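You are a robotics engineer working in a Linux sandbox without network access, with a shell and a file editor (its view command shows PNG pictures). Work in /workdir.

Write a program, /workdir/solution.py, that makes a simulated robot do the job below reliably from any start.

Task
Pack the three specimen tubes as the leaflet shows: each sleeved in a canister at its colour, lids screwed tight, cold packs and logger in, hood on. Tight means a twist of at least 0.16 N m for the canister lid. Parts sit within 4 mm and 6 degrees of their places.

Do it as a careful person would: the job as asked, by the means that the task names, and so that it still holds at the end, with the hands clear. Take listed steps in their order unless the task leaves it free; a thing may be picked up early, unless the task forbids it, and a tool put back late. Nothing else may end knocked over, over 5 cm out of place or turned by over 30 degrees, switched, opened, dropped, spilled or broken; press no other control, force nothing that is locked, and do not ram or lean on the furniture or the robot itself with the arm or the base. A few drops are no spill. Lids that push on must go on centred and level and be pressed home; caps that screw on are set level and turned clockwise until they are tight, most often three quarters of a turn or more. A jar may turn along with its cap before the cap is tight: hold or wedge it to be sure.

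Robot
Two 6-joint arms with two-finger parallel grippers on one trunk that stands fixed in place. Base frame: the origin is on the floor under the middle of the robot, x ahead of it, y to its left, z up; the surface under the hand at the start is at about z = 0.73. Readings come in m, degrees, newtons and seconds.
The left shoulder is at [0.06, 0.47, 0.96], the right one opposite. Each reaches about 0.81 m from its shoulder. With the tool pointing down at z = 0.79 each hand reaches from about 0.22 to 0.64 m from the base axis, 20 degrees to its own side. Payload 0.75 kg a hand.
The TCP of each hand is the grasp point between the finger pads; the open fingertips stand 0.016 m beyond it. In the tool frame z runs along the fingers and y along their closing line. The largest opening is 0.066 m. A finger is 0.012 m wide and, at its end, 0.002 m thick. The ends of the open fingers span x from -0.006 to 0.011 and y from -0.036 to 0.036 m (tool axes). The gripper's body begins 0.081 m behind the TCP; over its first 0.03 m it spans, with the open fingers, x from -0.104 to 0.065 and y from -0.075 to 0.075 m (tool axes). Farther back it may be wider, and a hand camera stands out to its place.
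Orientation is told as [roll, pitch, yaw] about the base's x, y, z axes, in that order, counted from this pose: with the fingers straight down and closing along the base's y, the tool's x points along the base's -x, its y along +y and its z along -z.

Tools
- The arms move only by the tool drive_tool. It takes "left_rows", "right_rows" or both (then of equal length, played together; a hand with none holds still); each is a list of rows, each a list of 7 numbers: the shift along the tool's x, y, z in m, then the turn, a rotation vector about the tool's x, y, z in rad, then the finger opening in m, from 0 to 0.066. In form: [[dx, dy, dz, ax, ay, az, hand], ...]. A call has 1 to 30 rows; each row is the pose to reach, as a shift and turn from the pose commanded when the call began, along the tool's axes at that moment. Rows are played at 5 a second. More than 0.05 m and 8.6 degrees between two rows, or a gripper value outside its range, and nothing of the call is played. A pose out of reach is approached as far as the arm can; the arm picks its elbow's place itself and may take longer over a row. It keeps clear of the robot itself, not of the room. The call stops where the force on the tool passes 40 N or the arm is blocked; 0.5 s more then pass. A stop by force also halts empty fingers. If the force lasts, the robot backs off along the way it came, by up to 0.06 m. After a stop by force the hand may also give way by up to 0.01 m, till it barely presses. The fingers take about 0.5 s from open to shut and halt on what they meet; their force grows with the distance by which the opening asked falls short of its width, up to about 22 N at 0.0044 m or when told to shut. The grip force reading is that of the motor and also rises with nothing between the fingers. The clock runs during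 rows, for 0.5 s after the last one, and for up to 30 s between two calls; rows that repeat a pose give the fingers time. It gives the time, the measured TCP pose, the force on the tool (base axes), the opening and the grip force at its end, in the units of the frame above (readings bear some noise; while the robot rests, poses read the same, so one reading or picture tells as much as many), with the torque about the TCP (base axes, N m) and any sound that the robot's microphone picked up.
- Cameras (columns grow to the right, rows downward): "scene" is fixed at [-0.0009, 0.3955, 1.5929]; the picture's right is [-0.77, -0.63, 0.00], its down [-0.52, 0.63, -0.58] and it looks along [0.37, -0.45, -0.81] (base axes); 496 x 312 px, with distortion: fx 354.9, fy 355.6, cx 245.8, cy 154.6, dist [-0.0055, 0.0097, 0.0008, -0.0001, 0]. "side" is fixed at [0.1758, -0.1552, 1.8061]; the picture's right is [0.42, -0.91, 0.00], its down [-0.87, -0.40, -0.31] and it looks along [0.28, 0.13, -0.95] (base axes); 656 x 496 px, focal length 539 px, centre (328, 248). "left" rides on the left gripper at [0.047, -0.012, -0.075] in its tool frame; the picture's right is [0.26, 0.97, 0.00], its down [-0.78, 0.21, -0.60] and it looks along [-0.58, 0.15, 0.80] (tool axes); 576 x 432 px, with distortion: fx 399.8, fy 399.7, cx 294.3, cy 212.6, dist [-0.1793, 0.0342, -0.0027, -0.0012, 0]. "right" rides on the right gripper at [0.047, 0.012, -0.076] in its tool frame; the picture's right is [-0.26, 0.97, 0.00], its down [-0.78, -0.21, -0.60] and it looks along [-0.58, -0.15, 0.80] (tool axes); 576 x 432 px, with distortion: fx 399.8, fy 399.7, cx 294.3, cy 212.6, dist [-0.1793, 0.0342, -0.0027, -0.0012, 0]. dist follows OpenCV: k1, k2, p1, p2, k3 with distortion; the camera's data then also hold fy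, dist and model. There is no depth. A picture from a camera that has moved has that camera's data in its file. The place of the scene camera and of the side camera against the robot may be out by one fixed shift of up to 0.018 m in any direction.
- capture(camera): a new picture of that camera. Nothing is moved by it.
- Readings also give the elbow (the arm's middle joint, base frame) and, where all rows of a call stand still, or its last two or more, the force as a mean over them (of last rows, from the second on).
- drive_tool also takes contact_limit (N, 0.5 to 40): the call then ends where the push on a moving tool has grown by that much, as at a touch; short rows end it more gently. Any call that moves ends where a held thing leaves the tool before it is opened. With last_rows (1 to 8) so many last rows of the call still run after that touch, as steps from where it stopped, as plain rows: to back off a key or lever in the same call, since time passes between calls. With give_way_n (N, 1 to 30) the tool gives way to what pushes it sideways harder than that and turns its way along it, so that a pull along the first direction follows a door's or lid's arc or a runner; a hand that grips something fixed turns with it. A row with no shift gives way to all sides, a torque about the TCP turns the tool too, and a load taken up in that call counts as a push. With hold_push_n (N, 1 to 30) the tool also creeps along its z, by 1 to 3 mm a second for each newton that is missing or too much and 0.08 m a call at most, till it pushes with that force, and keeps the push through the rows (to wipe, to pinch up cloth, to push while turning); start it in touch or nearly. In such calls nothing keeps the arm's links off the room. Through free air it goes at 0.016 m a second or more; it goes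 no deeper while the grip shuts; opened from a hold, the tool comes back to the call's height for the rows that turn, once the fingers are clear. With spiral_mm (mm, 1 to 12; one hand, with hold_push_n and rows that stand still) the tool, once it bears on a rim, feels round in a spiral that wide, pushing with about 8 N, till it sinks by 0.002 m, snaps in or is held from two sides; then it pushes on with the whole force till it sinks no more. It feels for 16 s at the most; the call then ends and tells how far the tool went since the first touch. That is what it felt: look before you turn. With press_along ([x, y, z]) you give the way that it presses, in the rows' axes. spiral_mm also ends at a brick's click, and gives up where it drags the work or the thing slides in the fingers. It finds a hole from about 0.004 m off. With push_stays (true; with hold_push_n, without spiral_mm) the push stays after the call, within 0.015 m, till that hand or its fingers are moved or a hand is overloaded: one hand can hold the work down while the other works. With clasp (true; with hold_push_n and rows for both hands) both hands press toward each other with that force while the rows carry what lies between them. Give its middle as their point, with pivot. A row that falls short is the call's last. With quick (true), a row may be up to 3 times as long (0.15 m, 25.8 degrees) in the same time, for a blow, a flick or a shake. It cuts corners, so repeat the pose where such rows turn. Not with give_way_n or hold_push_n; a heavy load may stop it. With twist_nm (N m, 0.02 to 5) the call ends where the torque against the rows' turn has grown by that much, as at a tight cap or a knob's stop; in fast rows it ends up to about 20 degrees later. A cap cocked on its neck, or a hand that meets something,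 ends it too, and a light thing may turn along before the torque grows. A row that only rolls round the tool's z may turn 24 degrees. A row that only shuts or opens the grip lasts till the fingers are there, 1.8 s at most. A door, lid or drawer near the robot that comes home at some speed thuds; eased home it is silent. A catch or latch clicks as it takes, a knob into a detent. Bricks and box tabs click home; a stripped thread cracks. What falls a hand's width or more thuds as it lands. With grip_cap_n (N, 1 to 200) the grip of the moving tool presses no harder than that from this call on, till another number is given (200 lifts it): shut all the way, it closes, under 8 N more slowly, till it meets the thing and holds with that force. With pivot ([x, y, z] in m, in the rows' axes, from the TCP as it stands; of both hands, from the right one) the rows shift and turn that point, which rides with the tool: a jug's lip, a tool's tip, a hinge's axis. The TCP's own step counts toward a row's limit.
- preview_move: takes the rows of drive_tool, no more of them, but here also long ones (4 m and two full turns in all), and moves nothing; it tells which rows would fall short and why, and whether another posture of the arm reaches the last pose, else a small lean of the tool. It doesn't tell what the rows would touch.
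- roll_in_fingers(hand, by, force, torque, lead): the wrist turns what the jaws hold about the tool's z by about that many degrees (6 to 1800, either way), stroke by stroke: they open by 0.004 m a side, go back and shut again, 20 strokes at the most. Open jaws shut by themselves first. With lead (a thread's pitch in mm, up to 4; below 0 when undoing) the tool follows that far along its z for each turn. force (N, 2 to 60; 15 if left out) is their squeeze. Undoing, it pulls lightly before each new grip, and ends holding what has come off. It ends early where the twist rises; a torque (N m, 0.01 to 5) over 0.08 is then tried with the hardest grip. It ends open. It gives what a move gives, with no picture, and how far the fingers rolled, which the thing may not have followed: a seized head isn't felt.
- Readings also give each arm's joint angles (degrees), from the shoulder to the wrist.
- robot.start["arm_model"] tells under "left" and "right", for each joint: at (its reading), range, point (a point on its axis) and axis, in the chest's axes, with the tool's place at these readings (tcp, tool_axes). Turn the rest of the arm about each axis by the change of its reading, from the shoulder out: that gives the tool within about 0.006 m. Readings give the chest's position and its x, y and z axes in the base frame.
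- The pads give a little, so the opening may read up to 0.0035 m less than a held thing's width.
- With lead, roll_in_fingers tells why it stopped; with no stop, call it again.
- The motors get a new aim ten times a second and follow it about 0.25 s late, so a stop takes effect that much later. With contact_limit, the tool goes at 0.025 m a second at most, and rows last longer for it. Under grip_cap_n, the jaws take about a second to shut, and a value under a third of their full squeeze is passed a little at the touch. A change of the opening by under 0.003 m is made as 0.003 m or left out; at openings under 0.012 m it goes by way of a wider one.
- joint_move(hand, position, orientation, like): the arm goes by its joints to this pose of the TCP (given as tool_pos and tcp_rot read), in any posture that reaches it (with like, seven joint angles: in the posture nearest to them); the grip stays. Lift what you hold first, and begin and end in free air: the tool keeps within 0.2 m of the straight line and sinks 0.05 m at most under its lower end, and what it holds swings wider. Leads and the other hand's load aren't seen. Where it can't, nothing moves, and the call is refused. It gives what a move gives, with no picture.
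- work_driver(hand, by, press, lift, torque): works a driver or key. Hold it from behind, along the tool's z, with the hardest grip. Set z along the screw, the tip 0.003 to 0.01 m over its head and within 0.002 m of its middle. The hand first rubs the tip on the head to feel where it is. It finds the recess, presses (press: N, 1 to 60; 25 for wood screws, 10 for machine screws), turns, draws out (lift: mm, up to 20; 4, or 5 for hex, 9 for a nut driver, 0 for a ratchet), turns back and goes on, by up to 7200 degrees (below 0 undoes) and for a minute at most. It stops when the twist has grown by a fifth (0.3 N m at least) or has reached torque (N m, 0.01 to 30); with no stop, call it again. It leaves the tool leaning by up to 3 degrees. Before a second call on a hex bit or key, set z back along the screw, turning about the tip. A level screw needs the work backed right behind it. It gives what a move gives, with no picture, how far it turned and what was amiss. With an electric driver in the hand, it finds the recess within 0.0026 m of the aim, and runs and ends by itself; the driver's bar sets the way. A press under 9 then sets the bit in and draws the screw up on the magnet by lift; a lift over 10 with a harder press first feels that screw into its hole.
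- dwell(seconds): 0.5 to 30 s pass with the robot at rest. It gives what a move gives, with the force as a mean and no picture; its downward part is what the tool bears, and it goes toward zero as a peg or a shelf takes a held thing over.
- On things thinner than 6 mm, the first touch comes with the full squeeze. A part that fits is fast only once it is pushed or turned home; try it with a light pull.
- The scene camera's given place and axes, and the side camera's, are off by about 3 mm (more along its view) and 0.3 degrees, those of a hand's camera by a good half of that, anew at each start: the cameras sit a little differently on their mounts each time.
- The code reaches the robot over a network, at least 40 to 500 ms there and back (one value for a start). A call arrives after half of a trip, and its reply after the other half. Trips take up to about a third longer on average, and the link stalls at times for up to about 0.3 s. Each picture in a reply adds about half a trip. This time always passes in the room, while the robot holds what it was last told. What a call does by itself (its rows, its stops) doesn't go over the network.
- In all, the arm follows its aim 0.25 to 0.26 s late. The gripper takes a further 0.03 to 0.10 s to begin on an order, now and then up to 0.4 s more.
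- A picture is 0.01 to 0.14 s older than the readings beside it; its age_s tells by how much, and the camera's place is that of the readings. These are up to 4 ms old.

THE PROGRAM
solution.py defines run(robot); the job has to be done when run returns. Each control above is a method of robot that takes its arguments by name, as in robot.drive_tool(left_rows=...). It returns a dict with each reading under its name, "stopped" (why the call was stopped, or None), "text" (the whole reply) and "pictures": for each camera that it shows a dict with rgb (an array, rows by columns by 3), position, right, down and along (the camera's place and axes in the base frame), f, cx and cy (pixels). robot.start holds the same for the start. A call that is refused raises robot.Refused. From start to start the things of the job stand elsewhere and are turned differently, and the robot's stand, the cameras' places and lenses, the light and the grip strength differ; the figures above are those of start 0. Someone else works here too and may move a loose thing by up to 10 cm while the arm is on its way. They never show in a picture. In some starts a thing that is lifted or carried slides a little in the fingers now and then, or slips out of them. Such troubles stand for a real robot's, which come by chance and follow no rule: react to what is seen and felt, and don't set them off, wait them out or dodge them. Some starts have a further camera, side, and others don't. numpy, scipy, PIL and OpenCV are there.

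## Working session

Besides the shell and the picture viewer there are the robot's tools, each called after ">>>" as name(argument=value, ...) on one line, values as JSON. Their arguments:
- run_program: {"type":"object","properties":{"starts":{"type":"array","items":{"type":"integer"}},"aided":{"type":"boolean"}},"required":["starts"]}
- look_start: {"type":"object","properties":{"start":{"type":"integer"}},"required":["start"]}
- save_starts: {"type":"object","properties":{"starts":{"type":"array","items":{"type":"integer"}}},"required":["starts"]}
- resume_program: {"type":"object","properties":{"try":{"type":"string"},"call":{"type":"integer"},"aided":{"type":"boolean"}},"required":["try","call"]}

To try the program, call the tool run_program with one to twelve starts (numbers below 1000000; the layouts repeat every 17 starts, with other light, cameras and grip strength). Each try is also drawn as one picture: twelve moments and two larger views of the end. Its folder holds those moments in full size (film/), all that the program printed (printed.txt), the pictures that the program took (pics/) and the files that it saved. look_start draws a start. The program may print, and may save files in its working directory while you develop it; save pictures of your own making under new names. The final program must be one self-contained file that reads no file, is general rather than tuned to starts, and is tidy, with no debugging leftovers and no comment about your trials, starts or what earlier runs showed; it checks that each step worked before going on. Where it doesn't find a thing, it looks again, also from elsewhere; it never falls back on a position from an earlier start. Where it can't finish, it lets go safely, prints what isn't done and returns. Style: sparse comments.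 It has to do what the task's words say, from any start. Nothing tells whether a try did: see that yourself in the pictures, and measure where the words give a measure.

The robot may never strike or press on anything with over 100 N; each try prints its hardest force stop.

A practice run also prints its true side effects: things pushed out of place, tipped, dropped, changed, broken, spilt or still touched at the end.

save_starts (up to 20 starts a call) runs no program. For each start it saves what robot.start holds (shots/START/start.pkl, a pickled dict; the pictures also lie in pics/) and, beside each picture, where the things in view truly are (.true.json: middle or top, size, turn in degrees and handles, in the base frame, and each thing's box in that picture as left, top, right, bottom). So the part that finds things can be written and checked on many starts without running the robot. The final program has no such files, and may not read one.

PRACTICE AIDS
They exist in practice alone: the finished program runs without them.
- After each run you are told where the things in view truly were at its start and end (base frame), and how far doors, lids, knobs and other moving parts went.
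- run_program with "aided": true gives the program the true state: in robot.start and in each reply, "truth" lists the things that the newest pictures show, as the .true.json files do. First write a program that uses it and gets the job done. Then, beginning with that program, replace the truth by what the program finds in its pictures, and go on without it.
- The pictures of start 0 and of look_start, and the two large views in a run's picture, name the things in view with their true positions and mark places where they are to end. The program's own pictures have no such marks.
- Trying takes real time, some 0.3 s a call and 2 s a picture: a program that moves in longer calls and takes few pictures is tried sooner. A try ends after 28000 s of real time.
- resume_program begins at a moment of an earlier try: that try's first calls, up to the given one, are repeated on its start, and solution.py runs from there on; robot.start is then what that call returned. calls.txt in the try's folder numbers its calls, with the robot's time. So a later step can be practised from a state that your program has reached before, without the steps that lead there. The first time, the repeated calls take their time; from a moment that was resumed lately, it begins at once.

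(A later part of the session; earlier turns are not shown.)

```bash
cd /workdir && ls && wc -l src/*.py && cat build.py && cat ed.py
```

```text
G.json
a.txt
b.txt
build.py
cal1.pkl
cal1.py
cal2.py
cal3.py
cal4.py
cal5.py
case9.pkl
dev.py
dry.py
ed.py
ev.py
fake.py
fe.py
fz.py
geo0.py
h.py
hd.py
hd2.py
hd3.py
hot.py
kin.pkl
lg.py
mont.py
n.sh
o.png
old_a_kin.py
old_b_shape.py
pics
probe.py
pv.py
q.py
q2.py
q3.py
q4.py
q5.py
rp.py
runs
s28.pkl
shots
solution.py
src
start0
sv.pkl
sv.py
sv2.py
sv3.py
t.py
t2.py
t3.py
tlib.py
tr.py
up.py
v
x1.py
x2.py
x3.py
x4.py
x5.py
x6.py
z2.py
   189 src/a_kin.py
   309 src/b_shape.py
   181 src/c_model.py
   250 src/d_arm.py
   414 src/e_see.py
   484 src/f_plan.py
   630 src/g_job.py
    63 src/z_dev.py
  2520 total
import glob,sys,re
def source(dev=True,extra=None):
    s=''.join(open(f).read() for f in sorted(glob.glob('/workdir/src/[a-y]_*.py')))
    if dev: s+='\n\n'+open('/workdir/src/z_dev.py').read()+('\n'+open(extra).read() if extra else '')
    else: s=''.join(l for l in s.splitlines(True) if not l.rstrip().endswith('#dev'))
    return s
if __name__=='__main__':
    a=sys.argv[1:]; s=source(a[:1]!=['final'],a[0] if a and a[0]!='final' else None); compile(s,'solution.py','exec'); open('/workdir/solution.py','w').write(s); print(len(s.splitlines()),'lines')
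def sub(f,old,new):
    s=open('/workdir/src/'+f).read(); assert s.count(old)==1,(f,s.count(old),old); open('/workdir/src/'+f,'w').write(s.replace(old,new))
def cut(f,a,b,new):
    s=open('/workdir/src/'+f).read(); i=s.index(a); j=s.index(b,i) if b else len(s); open('/workdir/src/'+f,'w').write(s[:i]+new+s[j:])
```

```bash
cd /workdir && cat src/a_kin.py src/b_shape.py src/c_model.py
```

```text
"""Packs three specimen tubes into the shipper, in the order of the leaflet.

The world frame has its origin on the table under the middle of the tray. Lengths are in m, except in the shapes.
"""
import functools
import itertools
import math

import cv2
import numpy as np
from scipy.spatial.transform import Rotation

DEG, MM = math.pi / 180, 0.001
EYE = np.eye(3)
EX, EY, EZ = EYE


class Setback(Exception):
    """A step did not work and may be tried again."""


# ---------------------------------------------------------------- geometry

def vec(*a):
    return np.array(a, float)


def norm(v):
    return np.sqrt(np.sum(np.square(v), -1))


def unit(v):
    return v / np.maximum(norm(v), 1e-12)[..., None]


def spin(axis, angle):
    R = np.zeros(np.shape(angle) + (3, 3))
    i, j = (axis + 1) % 3, (axis + 2) % 3
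    R[..., axis, axis] = 1
    R[..., i, i] = R[..., j, j] = np.cos(angle)
    R[..., j, i], R[..., i, j] = np.sin(angle), -np.sin(angle)
    return R


def rx(angle):
    return spin(0, angle)


def ry(angle):
    return spin(1, angle)


def rz(angle):
    return spin(2, angle)


def rot(v):
    return cv2.Rodrigues(np.asarray(v, float))[0]


def rotvec(R):
    return Rotation.from_matrix(R).as_rotvec()


def between(a, b):
    return np.arccos(np.clip(np.sum(a * b, -1), -1, 1))


def pose(p=(0, 0, 0), R=EYE):
    T = np.zeros(np.broadcast_shapes(np.shape(p)[:-1], np.shape(R)[:-2]) + (4, 4))
    T[..., :3, :3], T[..., :3, 3], T[..., 3, 3] = R, p, 1
    return T


def inv(T):
    R = T[..., :3, :3].swapaxes(-1, -2)
    return pose(-(R @ T[..., :3, 3:])[..., 0], R)


def apply(T, pts):
    if np.ndim(pts) == 1:
        return T[..., :3, :3] @ pts + T[..., :3, 3]
    return pts @ T[..., :3, :3].swapaxes(-1, -2) + T[..., None, :3, 3]


def shifted(T, d):
    return pose(T[..., :3, 3] + d, T[..., :3, :3])


def backed(T, distance):
    return shifted(T, -distance * T[..., :3, 2])


def nudged(T, d):
    """T shifted by d[:3] and turned by d[3:] about its own origin, in world axes."""
    return pose(T[:3, 3] + d[:3], rot(d[3:]) @ T[:3, :3])


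def gap(A, B):
    """The nudge that takes B to A."""
    return np.r_[A[:3, 3] - B[:3, 3], rotvec(A[:3, :3] @ B[:3, :3].T)]


def turned(T, centre, R):
    return pose(centre - R @ centre, R) @ T


def levelled(T, axis):
    """T turned the shortest way until its given axis points up."""
    up = T[:3, :3] @ axis
    return nudged(T, np.r_[0, 0, 0, unit(np.cross(up, EZ)) * between(up, EZ)])


def grid(*axes):
    return np.stack(np.meshgrid(*axes, indexing='ij'), -1).reshape(-1, len(axes))


# ---------------------------------------------------------------- arm kinematics, in the shoulder's frame

DOWN = np.diag([-1.0, 1, -1])
FLANGE = np.array([[0.0, 0, 1], [0, 1, 0], [-1, 0, 0]])
UPPER, FORE, TOOL = vec(0.06, 0, 0.3), 0.3, 0.1998
UPPER_LEN, UPPER_LEAN = norm(UPPER), math.atan2(0.06, 0.3)
Q_LOW = vec(-110, -75, -67, -165, 6, -165) * DEG
Q_HIGH = vec(110, 69.3, 80, 165, 118, 165) * DEG
Q_RESERVE = vec(8, 5, 14, 12, 8, 12) * DEG


def from_rpy(rpy):
    r, p, y = np.asarray(rpy) * DEG
    return rz(y) @ ry(p) @ rx(r) @ DOWN


def to_rpy(R):
    return Rotation.from_matrix(R @ DOWN).as_euler('xyz', degrees=True)


def chain(q):
    """Tool pose, a point on each joint's axis, and these axes."""
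    R1 = rz(q[..., 0])
    R2 = R1 @ ry(q[..., 1])
    R3 = R2 @ ry(q[..., 2])
    R4 = R3 @ rx(q[..., 3])
    R5 = R4 @ ry(q[..., 4])
    R = R5 @ rx(q[..., 5]) @ FLANGE
    elbow = R2 @ UPPER
    wrist = elbow + FORE * R3[..., 0]
    points = np.stack([0 * elbow, 0 * elbow, elbow, wrist, wrist, wrist], -2)
    axes = np.stack([R1[..., 2], R1[..., 1], R1[..., 1], R3[..., 0], R4[..., 1], R5[..., 0]], -2)
    return pose(wrist + TOOL * R[..., 2], R), points, axes


def fk(q):
    return chain(q)[0]


def twists(axes, points, at):
    """How a pose at the point at is nudged by turns about these axes."""
    return np.vstack([np.cross(axes, at - points).T, axes.T])


def ik(T):
    """Joint angles with the elbow up; nan out of reach."""
    w = T[..., :3, 3] - TOOL * T[..., :3, 2]
    d = norm(w)
    with np.errstate(invalid='ignore'):
        lift = np.arccos((UPPER_LEN ** 2 + d * d - FORE ** 2) / (2 * UPPER_LEN * d))
        bend = np.arccos((d * d - UPPER_LEN ** 2 - FORE ** 2) / (2 * UPPER_LEN * FORE))
    q1 = np.arctan2(w[..., 1], w[..., 0])
    q2 = np.arctan2(norm(w[..., :2]), w[..., 2]) - lift - UPPER_LEAN
    q3 = bend + UPPER_LEAN - math.pi / 2
    M = ry(-q2 - q3) @ rz(-q1) @ T[..., :3, :3] @ FLANGE.T
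    return np.stack([q1, q2, q3, np.arctan2(M[..., 1, 0], -M[..., 2, 0]), np.arccos(np.clip(M[..., 0, 0], -1, 1)),
                     np.arctan2(M[..., 0, 1], M[..., 0, 2])], -1)


def weight_torques(q, load):
    """Torque of the arm's own weight and of a load (kg) on each joint."""
    T, points, axes = chain(q)
    elbow, wrist = points[..., 2, :], points[..., 3, :]
    masses = ((0.8, 0.7 * elbow, 2), (0.75, 0.45 * elbow + 0.55 * wrist, 3), (0.1, wrist + 0.04 * T[..., :3, 2], 5),
              (0.65, apply(T, vec(-0.025, 0, -0.1)), 6), (load, T[..., :3, 3], 6))
    return sum(np.sum(axes * np.cross(at[..., None, :] - points, -9.81 * mass * EZ), -1) * (np.arange(6) < joints)
               for mass, at, joints in masses)


def leaning(heading, tilt, roll=0.0):
    """Tool axes with the fingers pointing toward heading, tilt off the vertical."""
    return rz(heading) @ ry(-tilt) @ DOWN @ rz(roll)


# ---------------------------------------------------------------- shapes, built from convex solids (sizes in mm)

def rect(lx, ly, x=0.0, y=0.0, cut=0.0):
    a, b = lx / 2, ly / 2
    ring = [(a, -b), (a, b), (-a, b), (-a, -b)]
    if cut:
        ring = [(a, cut - b), (a, b - cut), (a - cut, b), (cut - a, b),
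                (-a, b - cut), (-a, cut - b), (cut - a, -b), (a - cut, -b)]
    return np.array(ring) + (x, y)


def circle(d, x=0.0, y=0.0):
    t = np.arange(32) * math.pi / 16
    return np.c_[np.cos(t), np.sin(t)] * d / 2 * 1.003 + (x, y)


class Solid:
    """A convex frustum from the outline low at z0 to the outline high at z1."""

    def __init__(self, low, z0, z1, top, wall=None, high=None, edges='blw'):
        high = low if high is None else high
        n = len(low)
        self.low = np.c_[low, np.full(n, z0)] / 1000
        self.high = np.c_[high, np.full(n, z1)] / 1000
        self.round, self.edges = n > 16, edges
        side = unit(np.cross(np.roll(self.low, -1, 0) - self.low, self.high - self.low))
        self.normals = np.vstack([side, EZ, -EZ])
        self.offsets = np.r_[np.sum(side * self.low, 1), z1 / 1000, -z0 / 1000]
        self.top = vec(*top)
        self.wall = self.top * 0.55 if wall is None else vec(*wall)
        self.corners = np.vstack([self.low, self.high])
        self.middle, self.half = (self.corners.max(0) + self.corners.min(0)) / 2, np.ptp(self.corners, axis=0) / 2

    def span(self, eye, dirs):
        """Where rays enter and leave, and through which faces."""
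        slope = dirs @ self.normals.T
        slope[np.abs(slope) < 1e-9] = 1e-9
        t = (self.offsets - self.normals @ eye) / slope
        enter, leave = np.where(slope < 0, t, -9.0), np.where(slope > 0, t, 9.0)
        i, j, k = enter.argmax(1), leave.argmin(1), np.arange(len(t))
        return enter[k, i], leave[k, j], i, j

    def distance(self, pts):
        """Signed distance of points from the box or cylinder round the solid."""
        d = np.abs(pts - self.middle)
        if self.round:
            d = np.stack([norm(d[..., :2]) - self.half[0], d[..., 2] - self.half[2]], -1)
        else:
            d = d - self.half
        return norm(np.maximum(d, 0)) + np.minimum(d.max(-1), 0)

    def lines(self, eye):
        """Edges as pairs of end points; b, l and w in edges stand for bottom, lid and wall."""
        out = [np.stack([ring, np.roll(ring, -1, 0)], 1)
               for ring, key in ((self.low, 'b'), (self.high, 'l')) if key in self.edges]
        if 'w' in self.edges and not self.round:
            out.append(np.stack([self.low, self.high], 1))
        elif 'w' in self.edges:
            a, b = self.low.mean(0), self.high.mean(0)
            ra, rb = norm(self.low[0] - a) / 1.003, norm(self.high[0] - b) / 1.003
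            d = eye - a
            c = (ra + (rb - ra) * d[2] / (b[2] - a[2])) / max(math.hypot(d[0], d[1]), 1e-9)
            if abs(c) < 1:
                for sign in (1, -1):
                    e = rz(math.atan2(d[1], d[0]) + sign * math.acos(c))[:, 0]
                    out.append(np.array([[a + ra * e, b + rb * e]]))
        return out


class Shape:
    """Solids less holes."""

    def __init__(self, solids, holes=()):
        self.solids, self.holes = list(solids), list(holes)
        self.corners = np.vstack([s.corners for s in self.solids])
        self.lo, self.hi = self.corners.min(0), self.corners.max(0)
        self.middle = (self.lo + self.hi) / 2
        self.radius = norm(self.corners - self.middle).max()
        self.round = any(s.round for s in self.solids)

    def trace(self, T, eye, dirs):
        """Distance (inf for a miss) and colour of what unit rays meet."""
        far, colour = np.full(len(dirs), np.inf), np.zeros((len(dirs), 3))
        eye, dirs = (eye - T[:3, 3]) @ T[:3, :3], dirs @ T[:3, :3]
        safe = np.where(np.abs(dirs) < 1e-9, 1e-9, dirs)
        a, b = (self.lo - eye) / safe, (self.hi - eye) / safe
        rays = np.flatnonzero(np.maximum(a, b).min(1) > np.maximum(np.minimum(a, b).max(1), 0))
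        if not len(rays):
            return far, colour
        parts, n = self.solids + self.holes, len(self.solids)
        enter, leave, first, last = map(np.array, zip(*(s.span(eye, dirs[rays]) for s in parts)))
        t = np.vstack([enter[:n], leave[n:]])
        good = (enter < leave) & (t > 0.004)
        if self.holes:
            inside = (enter[None] < t[:, None] + 1e-6) & (t[:, None] + 1e-6 < leave[None])
            good &= inside[:, :n].any(1) & ~inside[:, n:].any(1)
        t = np.where(good, t, np.inf)
        best = t.argmin(0)
        far[rays] = t.min(0)
        for k in np.unique(best):
            m, s = best == k, parts[k]
            up = (s.normals[first[k, m]] if k < n else -s.normals[last[k, m]]) @ T[2, :3]
            colour[rays[m]] = s.wall + np.clip(up, -0.3, 1)[:, None] * (s.top - s.wall)
        return far, colour

    def lines(self, T, eye):
        eye = (eye - T[:3, 3]) @ T[:3, :3]
        found = [g for s in self.solids + self.holes for g in s.lines(eye)]
        return apply(T, np.vstack(found)) if found else np.zeros((0, 2, 3))


class Body:
    """A shape at a pose; slop is how far its edges may lie from the model's, None for a mere occluder."""

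    def __init__(self, shape, T=pose(), slop=None):
        self.shape, self.T, self.slop = shape, T, slop

    @property
    def at(self):
        return self.T[:3, 3]


def clearance(pts, radii, bodies, limit=0.05):
    """Least distance of each set of spheres from the bodies, up to limit."""
    least = np.full(pts.shape[:-1], limit)
    for body in bodies:
        local = (pts - body.T[:3, 3]) @ body.T[:3, :3]
        near = np.maximum(body.shape.lo - local, local - body.shape.hi).max(-1) - radii < limit
        if near.any():
            d = np.min([solid.distance(local[near]) for solid in body.shape.solids], 0)
            least[near] = np.minimum(least[near], d - np.broadcast_to(radii, near.shape)[near])
    return least.min(-1)


def trace(bodies, eye, dirs):
    """Distance, colour and index of the nearest body along each ray (-1 for none)."""
    far, colour, who = np.full(len(dirs), np.inf), np.zeros((len(dirs), 3)), np.full(len(dirs), -1)
    for k, body in enumerate(bodies):
        to = apply(body.T, body.shape.middle) - eye
        rays = np.flatnonzero(to @ to - np.maximum(dirs @ to, 0) ** 2 < body.shape.radius ** 2)
        if len(rays):
            t, c = body.shape.trace(body.T, eye, dirs[rays])
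            m = t < far[rays]
            far[rays[m]], colour[rays[m]], who[rays[m]] = t[m], c[m], k
    return far, colour, who


# ---------------------------------------------------------------- pictures

TONE_AXES = np.array([[1 / 3, 1 / 3, 1 / 3], [1.0, -1.0, 0.0], [0.5, 0.5, -1.0]])


def tone(rgb):
    """Log brightness and two log colour ratios."""
    return np.log(np.maximum(rgb, 0) + 20.0) @ TONE_AXES.T


class Picture:
    def __init__(self, data):
        self.rgb = np.ascontiguousarray(data['rgb'], np.uint8)
        self.h, self.w = self.rgb.shape[:2]
        self.f = vec(data['f'], data.get('fy', data['f']))
        self.c = vec(data['cx'], data['cy'])
        self.dist = np.asarray(data.get('dist', np.zeros(5)), float)
        u, _, vt = np.linalg.svd(np.array([data['right'], data['down'], data['along']], float).T)
        self.read = pose(data['position'], u @ vt)
        self.T = self.read
        self.screens, self.mask = [], None

    def bend(self, xy):
        k1, k2, p1, p2, k3 = self.dist
        x, y = xy[..., 0], xy[..., 1]
        r = x * x + y * y
        g = 1 + r * (k1 + r * (k2 + r * k3))
        return np.stack([x * g + 2 * p1 * x * y + p2 * (r + 2 * x * x),
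                         y * g + p1 * (r + 2 * y * y) + 2 * p2 * x * y], -1)

    def project(self, pts, T=None):
        """Pixels of points; far outside the picture for what lies beside or behind the camera."""
        T = self.T if T is None else T
        p = (pts - T[:3, 3]) @ T[:3, :3]
        xy = p[..., :2] / np.maximum(p[..., 2:], 1e-4)
        wild = (np.abs(xy).max(-1) > 1.25) | (p[..., 2] < 0.01)
        return np.where(wild[..., None], -999.0, self.bend(np.clip(xy, -2, 2)) * self.f + self.c)

    def rays(self, uv):
        want = (np.asarray(uv, float) - self.c) / self.f
        xy = want.copy()
        for _ in range(10):
            xy += want - self.bend(xy)
        d = np.c_[xy, np.ones(len(xy))]
        return unit(d) @ self.T[:3, :3].T

    def within(self, uv, margin=2):
        u, v = uv[..., 0], uv[..., 1]
        return (u > margin) & (u < self.w - 1 - margin) & (v > margin) & (v < self.h - 1 - margin)

    def sample(self, uv, image=None):
        """Colours at pixels given as rows by columns by 2."""
        uv = uv.astype(np.float32)
        return cv2.remap(self.rgb if image is None else image, uv[..., 0], uv[..., 1],
                         cv2.INTER_LINEAR, borderMode=cv2.BORDER_REPLICATE).astype(np.float32)


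class Outline:
    """Points on the edges of the chosen bodies that should show in a picture, with the colour step across each.

    If lenient, what lies behind the bodies may be lighter or darker than expected.
    """

    def __init__(self, pic, bodies, chosen, pitch=5.0, lenient=False):
        eye = pic.T[:3, 3]
        pts, along, owner = [], [], []
        for body in chosen:
            ends = body.shape.lines(body.T, eye)
            d = ends[:, 1] - ends[:, 0]
            mid = ends.mean(1) - eye
            seen = norm(np.cross(d, mid)) / np.maximum(norm(mid), 0.05) ** 2 * pic.f[0]
            total = np.r_[0, np.cumsum(seen / pitch)]
            at = np.arange(0.5, total[-1])
            i = np.searchsorted(total, at) - 1
            pts.append(ends[i, 0] + d[i] * ((at - total[i]) / (total[i + 1] - total[i]))[:, None])
            along.append(unit(d[i]))
            owner.append(np.full(len(i), bodies.index(body)))
        self.pts, along, self.owner = map(np.concatenate, (pts, along, owner))
        self.uv = pic.project(self.pts)
        self.normal = unit((pic.project(self.pts + 1e-4 * along) - self.uv)[:, ::-1] * (-1, 1))
        self.keep(pic.within(self.uv, 4))
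        n = len(self.pts)
        rays = pic.rays(np.vstack([self.uv + s * self.normal for s in (-0.7, 0.7, -2.0, 2.0)]))
        far, colour, who = trace(bodies, eye, rays)
        far, who, shade = far.reshape(4, n), who.reshape(4, n), tone(colour).reshape(4, n, 3)
        reach = norm(self.pts - eye)
        slack = 0.0015 + 3 * reach / pic.f[0]
        slop = np.array([b.slop for b in bodies] + [0.0], float)
        self.scale = pic.f[0] / reach
        self.blur = np.hypot(slop[self.owner] * self.scale, 0.6)
        self.step, mine = shade[1] - shade[0], who[:2] == self.owner
        self.flip_cost = np.where(~mine.all(0) & lenient, 0.25, 2)
        self.sides, self.inner = shade[2:].transpose(1, 0, 2), (who[2:] == self.owner).T
        slack = slack + mine * np.array([b.shape.round for b in bodies])[self.owner] * np.sqrt(0.05 / self.scale)
        own = mine & (np.abs(far[:2] - reach) < slack)
        clean = norm(shade[3] - shade[2] - self.step) < 0.8 * norm(self.step)
        screened = np.isnan(slop[who]) & (far < reach)
        self.keep(own.any(0) & (far[:2] > reach - slack).all(0) & ~screened.any(0) & clean
                  & (norm(self.step) > 0.16))

    def __len__(self):
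        return len(self.pts)

    def keep(self, mask):
        for name, value in vars(self).items():
            setattr(self, name, value[mask])

    def search(self, pic, reach):
        """For each point the offsets (px) of edges across it and how well each matches."""
        offsets = np.arange(-int(reach) - 2, int(reach) + 2.1, 0.5)
        line = self.uv[:, None] + offsets[None, :, None] * self.normal[:, None]
        tangent = self.normal[:, None, ::-1] * (1, -1)
        rgb = sum(pic.sample(line + s * tangent) for s in (-1.5, 0, 1.5)) / 3
        shade = tone(rgb)
        step = shade[:, 8:] - shade[:, :-8]
        size, want = norm(step), norm(self.step)[:, None]
        agree = np.einsum('nkc,nc->nk', step, self.step) / (size * want + 1e-9)
        flipped = np.einsum('nkc,nc->nk', step, self.step * (-1, 1, 1)) / (size * want + 1e-9)
        agree = np.maximum(agree, flipped - self.flip_cost[:, None])
        match = np.clip(size / (0.1 + 0.3 * want), 0, 1) ** 2 * np.clip(0.4 + 0.6 * agree, 0.03, 1) ** 2
        root = np.sqrt(rgb + 4)
        slope = norm(root[:, 5:-1] - root[:, 1:-5])
        a, b, c = slope[:, :-2], slope[:, 1:-1], slope[:, 2:]
        match = np.where((b >= a) & (b > c) & pic.within(line[:, 4:-4]), match, 0)
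        where = offsets[4:-4] + 0.25 * np.clip((c - a) / (2 * b - a - c + 1e-9), -1, 1)
        best = np.argsort(-match, axis=1)[:, :6]
        self.found, self.match = np.take_along_axis(where, best, 1), np.take_along_axis(match, best, 1)

    def pull(self, at, spread):
        """Offset from at to the edge that each point most likely belongs to, and the trust in it."""
        miss = self.found - at[:, None]
        like = self.match * np.exp(-0.5 * (miss / spread[:, None]) ** 2)
        total = like.sum(1) + 1e-12
        return (like * miss).sum(1) / total, like.max(1) / (total + 0.15)

    def rates(self, pic, centre):
        """Pixels along the normal for a nudge of the points about centre."""
        g = np.sum((pic.project(self.pts + 1e-5 * EYE[:, None]) - self.uv) * self.normal, 2).T / 1e-5
        return np.c_[g, np.cross(self.pts - centre, g)]


def align(terms, prior, offset, doubt):
    """The nudge that lays outlines on their edges, the information in them and the support of each point.

    terms are (outline, rates, picture); the pose is offset from where prior (an information matrix) has it,
    and doubt (a covariance) is how far off it may be.
    """
    spreads = [np.sqrt(np.einsum('ni,ij,nj->n', J, doubt, J)) for _, J, _ in terms]
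    for (outline, _, pic), spread in zip(terms, spreads):
        outline.search(pic, min(40, 4 + 2.5 * np.percentile(spread, 80)))
    d = np.zeros(6)
    for share in (1, 0.7, 0.5, 0.35, 0.25, 0.2):
        A, b = np.zeros((6, 6)), -prior @ (offset + d)
        for (outline, J, _), spread in zip(terms, spreads):
            width = np.hypot(share * spread, outline.blur)
            miss, trust = outline.pull(J @ d, 1.3 * width)
            w = trust / width ** 2 / 6
            A, b = A + J.T @ (J * w[:, None]), b + J.T @ (w * miss)
        d += np.linalg.solve(A + prior, b)
    return d, A, np.concatenate([o.pull(J @ d, 0.5 + o.blur)[1] for o, J, _ in terms])


# ---------------------------------------------------------------- the bench, its parts and the gripper

MAT_TOP, RACK_FLOOR, TRAY_FLOOR, LEDGE, TRAY_TOP = 8, 12, 24, 44, 59
MAT_X, MAT_Y = (-195, 138.6), (-426, 430)
TABLE_FRONT, TABLE_LEFT = -255, 500
POCKETS = [(0, 78), (0, 0), (0, -78)]
SLOTS = [(57, 63), (57, -63), (-57, 63), (-57, -63)]
LOGGER_SLOT, LABEL_X = (-57, 0), -35
TUBE_HOLES = [(105, 210), (105, 290), (105, 370)]
RACK_SLOTS = [(x, y) for x in (-153, -97) for y in (-227, -343)]
STAND = (-155, -60)
COLOURS = {'red': (240, 35, 40), 'yellow': (250, 220, 55), 'green': (22, 190, 65)}
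WHITE, SLATE, GREY = (235, 228, 222), (40, 45, 62), (130, 128, 130)


def tray_shape(labels):
    holes = []
    for lx, ly, (x, y) in ([(47.1, 47.1, p) for p in POCKETS] + [(19.5, 84.4, p) for p in SLOTS]
                           + [(17.3, 27.4, LOGGER_SLOT)]):
        holes += [Solid(rect(lx, ly, x, y), TRAY_FLOOR, TRAY_TOP - 1.99, (125, 122, 125), (35, 38, 48), edges='lb'),
                  Solid(rect(lx, ly, x, y), TRAY_TOP - 2, TRAY_TOP + 0.01, WHITE, GREY, rect(lx + 4, ly + 4, x, y), '')]
    return Shape([Solid(rect(186, 260.2), MAT_TOP, LEDGE, WHITE, (55, 65, 75), edges='lw'),
                  Solid(rect(152.2, 226.5), LEDGE - 0.1, TRAY_TOP - 2, WHITE, (60, 62, 70), edges='lb'),
                  Solid(rect(152.2, 226.5), TRAY_TOP - 2, TRAY_TOP, WHITE, GREY, rect(148.2, 222.5), '')]
                 + [Solid(rect(11.3, 33.4, LABEL_X, y), TRAY_TOP - 1, TRAY_TOP + 0.1, COLOURS[name], edges='l')
                    for name, (_, y) in zip(labels, POCKETS)], holes)


def slab(xs, ys, z0, z1, top, wall=None, edges='l'):
    return Shape([Solid(rect(np.ptp(xs), np.ptp(ys), np.mean(xs), np.mean(ys)), z0, z1, top, wall, edges=edges)])


def rack(lx, ly, x, y, top):
    return Body(Shape([Solid(rect(lx, ly, x, y), MAT_TOP, top, SLATE, (18, 20, 28))]), slop=0.8 * MM)


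MAT = Body(slab(MAT_X, MAT_Y, 0, MAT_TOP, (110, 150, 130), (110, 150, 130)), slop=2 * MM)
TABLE = Body(slab((TABLE_FRONT, 700), (-1500, TABLE_LEFT), -30, 0, (190, 182, 182)), slop=4 * MM)
RACKS = [rack(33.5, 199, 105.4, 290.5, 36.7), rack(92, 220, -125, -285.3, 22.8), rack(35.5, 47.4, *STAND, 23.2)]
PEDESTAL = Shape([Solid(rect(520, 960, -140), -360, -113, SLATE), Solid(circle(212), -114, -65, SLATE)])
LEAFLET = Body(slab((0, 40), (-300, 300), 0, 340, WHITE), pose((0.15, 0, 0), ry(22 * DEG)))


class Kind:
    """A sort of part: its shape, its turns about z that look alike, the axes that may point up and its grips."""

    def __init__(self, name, shape, turns, ups, grips, mass, stands=False):
        self.name, self.shape, self.mass, self.stands = name, shape, mass, stands
        self.detour = 2.5
        self.round = turns > 4
        self.turns = pose(R=rz(np.arange(turns) * 2 * math.pi / turns))
        self.ups, self.half = ups, shape.hi[2]
        self.grips, self.widths, self.costs = map(np.array, zip(*grips))
        fine = clearance(apply(self.grips, PALM), 0.0, [Body(shape)]) > 3 * MM
        self.grips, self.widths, self.costs = self.grips[fine], self.widths[fine], self.costs[fine]
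        rings = [(s.low, s.high) for s in shape.solids]
        self.skin = np.vstack([(a + t * (b - a))[::4 if len(a) > 16 else 1] for a, b in rings for t in (0, 0.5, 1)])
        if not self.round:
            self.skin = np.vstack([self.skin] + [box_points(s.middle - s.half, s.middle + s.half, 0.03)
                                                 for s in shape.solids[:1]])

    def height(self, T):
        """How far the origin lies above the lowest point."""
        return -(self.shape.corners @ T[2, :3]).min()


def box_points(lo, hi, step):
    pts = grid(*(np.linspace(a, b, int((b - a) / step) + 2) for a, b in zip(lo, hi)))
    return pts[(np.isclose(pts, lo) | np.isclose(pts, hi)).any(1)]


def grips(frame, width, points, leans=range(-105, 106, 7), shorts=(0, 5, 9), cost=0.0):
    """Tool poses that close along the y of frame on points (x, y, z, cost), leaning off its z."""
    return [(pose(vec(*p[:3]) * MM, frame @ ry(lean * DEG) @ DOWN) @ pose(vec(-2, 0, -4 - short) * MM),
             width * MM, cost + p[3] + 0.02 * short ** 2) for p in points for lean in leans for short in shorts]


def on_axis(*heights):
    return [(0, 0, z, cost) for z, cost in heights]


FINGER_Z = vec(16, 12, 7, 1, -6, -14, -22, -31, -40, -50, -60, -70)
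FINGER = np.vstack([np.c_[np.interp(FINGER_Z, (-60, 16), x), np.interp(FINGER_Z, (-70, 16), y), FINGER_Z]
                    for x in ((-35, -6), (-5, 2.5), (25, 11)) for y in ((0, 0), (42, 3))]) * MM
FINGERTIP = vec(2.5, 0, 16) * MM
BLOCKS = [((-38, -75, -115), (20, 75, -73)), ((-104, -22, -125), (-38, 22, -77)), ((20, -28, -105), (62, 28, -75))]
PALM = np.vstack([box_points(vec(*lo) * MM, vec(*hi) * MM, 0.024) for lo, hi in BLOCKS])
PALM = PALM[PALM[:, 2] > -0.106]


def finger_points(opening):
    half = FINGER + (0, opening / 2, 0)
    return np.vstack([half, half * (1, -1, 1)])


@functools.lru_cache(100)
def gripper_shape(opening, grow=0.0):
    """Fingers in slices, and the blocks behind them."""
    def cut(z, side):
        x = [np.interp(z, (-60, 16), ends) for ends in ((-35 - grow, -6 - grow), (25 + grow, 11 + grow))]
        y = np.interp(z, (-70, 16), (42, 3))
        return rect(x[1] - x[0], y + grow, np.mean(x), side * (opening / MM + y + grow) / 2)
    levels = (-70, 16 + grow) if grow else (-70, -50, -34, -20, -8, 4, 16)
    fingers = [Solid(cut(a, side), a, b, SLATE, high=cut(b, side))
               for a, b in zip(levels, levels[1:]) for side in (1, -1)]
    blocks = [slab((lo[0], hi[0]), (lo[1], hi[1]), lo[2], hi[2], SLATE).solids[0] for lo, hi in BLOCKS]
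    return Shape(fingers + blocks + [Solid(rect(70, 70), -230, -110, SLATE)])


IVORY, FOAM, ORANGE, BLUE = (225, 215, 200), (165, 168, 185), (250, 120, 50), (45, 140, 245)
CHARCOAL, INK, NAVY = (45, 48, 62), (12, 16, 27), (35, 85, 240)
CANISTER = Kind(
    'canister',
    Shape([Solid(rect(46, 46, cut=3.4), -33, 18.6, IVORY, (120, 125, 115)),
           Solid(circle(44), 18, 33, IVORY, (150, 150, 140), edges='lw')],
          [Solid(circle(37.1), -30, 33.1, (100, 100, 100), (55, 57, 62), edges='l')]),
    4, (EZ, EY, -EZ), grips(EYE, 46, on_axis((16, 0.3), (11, 0), (0, 0), (-12, 0.2))), 0.04, True)
SLEEVE = Kind(
    'sleeve',
    Shape([Solid(circle(35.3), -36, 38, FOAM, (65, 75, 90), edges='lw'),
           Solid(circle(32), -38, -36, FOAM, (65, 75, 90), circle(35.3), 'b')],
          [Solid(circle(18), -35, 38.1, (15, 15, 22), (15, 15, 22), edges='l')]),
    24, (EZ, EY, -EZ), grips(EYE, 35.3, on_axis((33, 0.6), (28, 0.2), (20, 0), (5, 0), (-12, 0.2))), 0.01, True)
TUBES = {name: Kind(
    name + ' tube',
    Shape([Solid(circle(16.5), -42, -13, (150, 135, 95), (115, 105, 80), edges='w'),
           Solid(circle(13), -44, -42, (150, 135, 95), (115, 105, 80), circle(16.5), 'b'),
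           Solid(circle(16.5), -13, 30, (170, 170, 175), (135, 140, 155), edges='w'),
           Solid(circle(17.1), 29, 44, colour, vec(*colour) * 0.6)]),
    24, (EZ, EY), grips(EYE, 17, on_axis((38, 0.2), (33, 0), (20, 0), (0, 0), (-20, 0.2))), 0.015)
    for name, colour in COLOURS.items()}
LID = Kind(
    'lid',
    Shape([Solid(circle(51.7), -25, 25, ORANGE, (160, 55, 15))],
          [Solid(circle(45), -25.1, 22, (110, 40, 12), (70, 22, 8), edges='b')]),
    24, (EZ, EY, -EZ), grips(EYE, 52, on_axis((17, 0.3), (10, 0), (0, 0), (-10, 0.2))), 0.03, True)
PACK = Kind(
    'cold pack',
    Shape([Solid(rect(83, 18, cut=3.3), -30, 30, BLUE, (8, 50, 130), edges='blw'),
           Solid(rect(83, 18, cut=3.3), 30, 33, BLUE, (30, 120, 230), rect(77, 12, cut=1.6), 'l'),
           Solid(rect(77, 12, cut=1.6), -33, -30, BLUE, (8, 50, 130), rect(83, 18, cut=3.3), 'b'),
           Solid(rect(56, 18.1), 14, 24, (130, 185, 245), (35, 70, 140), edges='')]),
    2, (EZ, EY, EX, -EZ),
    grips(EYE, 18, [(x, 0, z, (x / 30) ** 2 + c) for x in (0, -15, 15, -28, 28) for z, c in ((24, 0.3), (16, 0))]
          + [(x, 0, 25, 3.0) for x in (-36, 36)], range(-91, 92, 7), (0, 6))
    + [grip for a in (90, -90) for grip in grips(rx(a * DEG), 66, [(0, 0, 0, 0)], (-14, -7, 0, 7, 14), (14,), -3.0)],
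    0.08)
LOGGER = Kind(
    'logger',
    Shape([Solid(rect(26, 16, cut=2), -32, 32, CHARCOAL, INK),
           Solid(rect(26, 16, cut=2), 32, 34, CHARCOAL, INK, rect(22, 12, cut=0.9), ''),
           Solid(rect(22, 12, cut=0.9), -34, -32, CHARCOAL, INK, rect(26, 16, cut=2), 'b'),
           Solid(rect(20, 0.1, 0, -8), 17, 29, (150, 175, 160), (55, 80, 85)),
           Solid(rect(7, 1, 0, -8), 6.5, 13.5, (30, 160, 70), (12, 70, 40), edges='')]),
    1, (EZ, EY, -EY, EX, -EX),
    [grip for k in range(4) for grip in grips(rz(k * 90 * DEG), 26 if k % 2 else 16,
                                              on_axis((29, 0.4), (24, 0.1), (10, 0), (-10, 0.2)))], 0.03)
HOOD = Kind(
    'hood',
    Shape([Solid(rect(259.6, 185, cut=2), -63, 37.1, (245, 240, 235), (65, 75, 85)),
           Solid(rect(79.5, 19.6, cut=2), 37, 61, NAVY, (5, 20, 110), edges='bw'),
           Solid(rect(79.5, 19.6, cut=2), 61, 63, NAVY, (25, 70, 220), rect(75.5, 15.6, cut=1), 'b')]),
    1, (EZ,),
    [grip for k in (0, 2) for grip in grips(rz(k * 90 * DEG), 20, [(x, 0, 54, (x / 10) ** 2) for x in (0, -8, 8)],
                                            range(-63, 64, 3), (0, 3))], 0.25)


HOMES = {PACK: RACK_SLOTS, LOGGER: [STAND], **{kind: TUBE_HOLES for kind in TUBES.values()}}
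ACROSS = rz(-90 * DEG)


class Part(Body):
    """goal is where it is meant to go, placed whether it sits there, and vague whether it needs a closer look."""

    def __init__(self, kind, T):
        super().__init__(kind.shape, T, 0.35 * MM)
        self.kind = kind
        self.holder, self.goal, self.placed = None, None, False
        self.merit, self.seen, self.vague = 0.0, 0, False
```

```bash
cd /workdir && cat src/d_arm.py
```

```text
# ---------------------------------------------------------------- one arm: its calibration and its motion

FULL_OPEN = 0.066
SAG_PER_NM = vec(0, 0.155, 0.157, 0.55, 0.3, 0.3) * DEG
FRICTION = vec(0.15, 0.2, 0.4, 0.16, 0.17, 0.18) * DEG
FRICTION_PER_NM = vec(0, 0.08, 0, 0, 0, 0) * DEG
MODEL_DOUBT = np.r_[[0.015] * 3, vec(0.5, 0.5, 1.5, 1, 0.7, 0.7, 3, 2.5, 2.5) * DEG, [0.002] * 3, [0.2 * DEG] * 3]
LINK_RADII = np.r_[[0.05] * 4, [0.045] * 7, 0.04, 0.04]


def covariance(shift, turn):
    """From spreads in mm and degrees, each one number or three."""
    return np.diag(np.r_[np.ones(3) * shift * MM, np.ones(3) * turn * DEG] ** 2)


VIEW_NOISE = covariance(0.35, 0.08)


def eased(n):
    t = np.arange(1, n + 1) / n
    return t * t * (3 - 2 * t)


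class Arm:
    """Joint angles q are as read; the true tool pose is base * fk(q + bias), learnt from the hand camera."""

    def __init__(self, robot, name, world):
        self.robot, self.name = robot, name
        self.side = 1 if name == 'left' else -1
        self.shoulder = pose((0.06, 0.47 * self.side, 0.96))
        self.opening, self.part, self.hold, self.first_hold = FULL_OPEN, None, None, None
        self.read(robot.start)
        self.command, self.adrift = self.reading, True
        self.sag, self.friction = np.zeros(6), FRICTION
        self.read_mount = inv(self.reading) @ Picture(robot.start['pictures'][name]).read
        self.given_base = inv(world) @ self.shoulder
        self.base, self.bias, self.mount = self.given_base, np.zeros(6), self.read_mount
        self.doubt, self.views = np.diag(MODEL_DOUBT ** 2), []
        self.home = ik(pose((0.2, -0.04 * self.side, 0.12), leaning(0, 0)))
        self.other = None

    def read(self, reply):
        a, flip = np.asarray(reply[self.name + '_joint angles']), -self.side
        self.q = vec(flip * a[0], a[1], a[3] - 90, flip * a[4], a[5], flip * a[6]) * DEG
        self.width = reply[self.name + '_width']
        self.force = np.asarray(reply[self.name + '_wrist_force'])
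        self.moment = np.asarray(reply[self.name + '_moment'])
        self.reading = pose(reply[self.name + '_tool_pos'], from_rpy(reply[self.name + '_tcp_rot']))
        self.sharpen(self.reading, 0.04)

    def sharpen(self, reading, turn):
        """Takes the rounding out of the joint angles with the help of a tool pose."""
        T, points, axes = chain(self.q)
        J, W = twists(axes, points, T[:3, 3]), np.linalg.inv(covariance(0.05, turn))
        miss = gap(inv(self.shoulder) @ reading, T)
        self.q = self.q + np.linalg.solve(J.T @ W @ J + np.eye(6) / (0.04 * DEG) ** 2, J.T @ W @ miss)
        if self.part and self.part.holder is self:
            self.part.T = self.tool() @ self.hold

    def tool(self, q=None):
        return self.base @ fk((self.q if q is None else q) + self.bias)

    def solve(self, T):
        """Joint angles for tool poses; nan where there are none."""
        q = ik(inv(self.base) @ T) - self.bias
        return np.where(((q > Q_LOW) & (q < Q_HIGH)).all(-1, keepdims=True), q, np.nan)

    def camera(self, q):
        """The camera's pose and how it changes with the calibration."""
        T, points, axes = chain(q + self.bias)
        T = self.base @ T @ self.mount
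        at, R = T[:3, 3], T[:3, :3]
        return T, np.hstack([np.eye(6)[:, :3], twists(EYE, self.base[:3, 3], at),
                             twists(axes @ self.base[:3, :3].T, apply(self.base, points), at), np.kron(np.eye(2), R)])

    def learn(self, q, T, information, slope):
        """Adds a view whose edges put the camera near T, and fits the calibration to all views."""
        damp = np.linalg.inv(np.eye(6) + information @ VIEW_NOISE)
        A, b = damp @ information, damp @ slope
        self.views.append((q, T, A, b, np.linalg.pinv(A + 1e-3 * np.eye(6))))
        for rounds in range(4 if len(self.views) < 10 else 1):
            hessian = np.diag(MODEL_DOUBT ** -2)
            gradient = -hessian @ np.r_[gap(self.base, self.given_base), self.bias,
                                        gap(inv(self.read_mount) @ self.mount, pose())]
            for k, (q, T, A, b, spread) in enumerate(self.views):
                expected, H = self.camera(q)
                pull = b - A @ gap(expected, T)
                fresh = rounds == 0 and k == len(self.views) - 1
                weight = 1 if fresh else 1 / (1 + pull @ spread @ pull / 40)
                hessian, gradient = hessian + weight * H.T @ A @ H, gradient + weight * H.T @ pull
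            self.doubt = np.linalg.inv(hessian)
            step = self.doubt @ gradient
            self.base, self.bias = nudged(self.base, step[:6]), self.bias + step[6:12]
            self.mount = self.mount @ pose(step[12:15], rot(step[15:]))

    def links(self, q):
        """Centres of spheres of LINK_RADII along the arm."""
        T, points, _ = chain(q + self.bias)
        elbow, wrist = points[..., 2:3, :], points[..., 3:4, :]
        t = np.linspace(0, 1, 7)[:, None]
        return apply(self.base, np.concatenate([elbow * vec(0.3, 0.5, 0.7, 0.85)[:, None], elbow + t * (wrist - elbow),
                                                wrist + vec(0.035, 0.07)[:, None] * T[..., None, :3, 2]], -2))

    def spheres(self, q, opening, hold=None, kind=None):
        """Points and radii that stand for the arm, its gripper and what it holds."""
        pts = [finger_points(opening), PALM] + ([apply(hold, kind.skin)] if kind else [])
        radii = np.concatenate([np.full(len(p), r) for p, r in zip(pts, (0, 5 * MM, 0))] + [LINK_RADII])
        return np.concatenate([apply(self.tool(q), np.vstack(pts)), self.links(q)], -2), radii

    def bodies(self, q=None, opening=None, grow=0.0):
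        """The gripper and the links as bodies."""
        q = self.q if q is None else q
        links = self.links(q)
        found = [Body(gripper_shape(round(self.width if opening is None else opening, 3), grow), self.tool(q))]
        for a, b in ((self.base[:3, 3], links[4]), (links[4], links[10])):
            link = Shape([Solid(rect(90, 90), -45, norm(b - a) / MM + 45, SLATE)])
            found.append(Body(link, pose(a, levelled(pose(), unit(b - a))[:3, :3].T)))
        return found

    def aims(self, q, ways):
        """The joint commands that bring soft, sticking joints to q, as they move the given ways."""
        torques = weight_torques(q, self.part.kind.mass if self.part else 0.0)
        return q - SAG_PER_NM * torques - self.sag + ways * (self.friction + FRICTION_PER_NM * np.abs(torques))

    def call(self, control, **options):
        try:
            reply = getattr(self.robot, control)(**options)
        except self.robot.Refused as refusal:
            raise Setback(f'{control} was refused: {refusal}') from refusal
        self.read(reply)
        self.other.read(reply)
        return reply

    def lose_track(self):
        self.command, self.adrift = self.shoulder @ fk(self.aims(self.q, 0)), True

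    def regain_track(self):
        """In free air, makes the commanded pose known again; rows are counted from it."""
        if self.adrift:
            q = np.clip(self.q, Q_LOW, Q_HIGH - vec(0, 1, 0, 0, 0, 0) * DEG)
            command = self.shoulder @ fk(self.aims(q, 0))
            like = np.insert(q / DEG * vec(-self.side, 1, 1, -self.side, 1, -self.side) + (0, 0, 90, 0, 0, 0), 2, 0)
            self.call('joint_move', hand=self.name, position=command[:3, 3].tolist(),
                      orientation=to_rpy(command[:3, :3]).tolist(), like=like.tolist())
            self.command, self.adrift = command, False

    def rows(self, commands):
        local = inv(self.command) @ commands
        return np.c_[local[:, :3, 3], rotvec(local[:, :3, :3]), np.full(len(local), self.opening)]

    def reaches(self, poses):
        """Whether the robot would let the tool go through these poses."""
        q = self.solve(np.array(poses))
        if np.isnan(q).any():
            return False
        rows = self.rows(self.shoulder @ fk(self.aims(q, 0)))
        return 'short by' not in self.robot.preview_move(**{self.name + '_rows': rows.tolist()})['text']

    def send(self, commands, **options):
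        """Plays commanded poses (base frame); returns why they were cut short, or None."""
        while len(commands):
            rows = self.rows(commands[:30])
            rows = rows[:1 + np.argmax(np.r_[norm(rows[1:, 3:6]) > 2.8, True])]
            reply = self.call('drive_tool', **{self.name + '_rows': rows.tolist()}, **options)
            stopped = reply['stopped'] or next((line for line in reply['text'].split('\n') if 'short by' in line), None)
            if stopped:
                self.lose_track()
                return stopped
            self.command, commands = commands[len(rows) - 1], commands[len(rows):]
        return None

    def play(self, path, free=False, slight=0.015 * DEG, **options):
        """Follows joint angles, one set to a row; in free air it learns how the joints fall short.

        A joint's friction is made up for where it moves by more than slight in a row.
        """
        full = np.vstack([self.q, path])
        ways = np.tanh(np.diff(full, axis=0) / slight)
        ways[-1] = np.tanh((path[-1] - full[max(len(path) - 3, 0)]) / (2 * slight))
        aims = self.aims(path, ways)
        filled = [self.command]
        for command in self.shoulder @ fk(np.vstack([aims, aims[-1], self.aims(path[-1], 0)])):
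            d = gap(command, filled[-1])
            n = int(max(norm(d[:3]) / 0.049, norm(d[3:]) / (8.4 * DEG))) + 1
            filled += [nudged(filled[-1], d * k / n) for k in range(1, n)] + [command]
        stopped = self.send(np.array(filled[1:]), **options)
        if free and not stopped and norm(gap(self.tool(), self.tool(path[-1])) * (1, 1, 1, 0.2, 0.2, 0.2)) > 0.02:
            self.lose_track()
            return f'the {self.name} hand is off its course'
        if free and not stopped and not self.adrift:
            error = np.clip(self.q - path[-1], -0.4 * DEG, 0.4 * DEG) * (np.abs(path[-1] - full[0]) > 0.5 * DEG)
            note('servo', self.name, (self.q - path[-1]) / DEG, ways[-1].round(), mmdeg(gap(self.tool(), self.tool(path[-1]))))  #dev
            self.sag, self.friction = self.sag + 0.1 * error, self.friction - 0.08 * error * ways[-1]
        return stopped

    def set_fingers(self, opening, squeeze=200):
        self.opening = float(np.clip(opening, 0, FULL_OPEN))
        return self.send(np.array([self.command] * (2 if opening else 5)), grip_cap_n=squeeze)

    def swing(self, a, b, step=0.036):
        """Rows along a straight line in joint space."""
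        T = fk(a + np.linspace(0, 1, 7)[:, None] * (b - a))
        length = max(norm(np.diff(T[:, :3, 3], axis=0)).max() * 6, 0.25 * np.abs(b - a).max(),
                     0.32 * 6 * norm(rotvec(T[1:, :3, :3] @ T[:-1, :3, :3].swapaxes(1, 2))).max())
        return a + eased(int(1.4 * length / step) + 2)[:, None] * (b - a)

    def line(self, A, B, step=0.012):
        """Rows along a straight line of the tool; they hold nan where it is out of reach."""
        d = gap(B, A)
        n = int(1.4 * max(norm(d[:3]), 0.32 * norm(d[3:])) / step) + 2
        return self.solve(np.array([nudged(A, d * t) for t in eased(n)]))

    def glide(self, T, step=0.012, **options):
        path = self.line(self.tool(), T, step)
        if np.isnan(path[-1]).any():
            raise Setback(f'out of the {self.name} arm\'s reach')
        return self.play(path[~np.isnan(path).any(1)], **options)

    def trail(self, poses, step):
        """Goes through tool poses in straight lines, in one call."""
        path = np.vstack([self.line(A, B, step) for A, B in zip([self.tool()] + poses, poses)])
        if np.isnan(path).any():
            raise Setback(f'out of the {self.name} arm\'s reach')
        return self.play(path)

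    def take(self, part):
        """Notes that the fingers hold a part as it now stands."""
        self.hold = inv(self.tool()) @ part.T
        self.first_hold = self.first_hold if self.part is part else self.hold
        self.part, part.holder = part, self

    def give_up(self):
        if self.part.holder is self:
            self.part.holder = None
        self.part = self.hold = None

    def miss(self, T, point):
        """How far a point that rides with the tool is from where the tool pose T would have it."""
        return apply(T, point) - apply(self.tool(), point)

    def settle(self, T, point=vec(0, 0, 0), tolerance=1.0 * MM):
        """Goes to T in free air, and again while a point that rides with the tool is not where T has it."""
        for _ in range(3):
            stopped = self.glide(T, 0.008, free=True)
            note('settle', self.name, (self.miss(T, point) / MM).round(1))  #dev
            if stopped or norm(self.miss(T, point) * (1, 1, 0.4)) < tolerance:
                break
        return stopped
```

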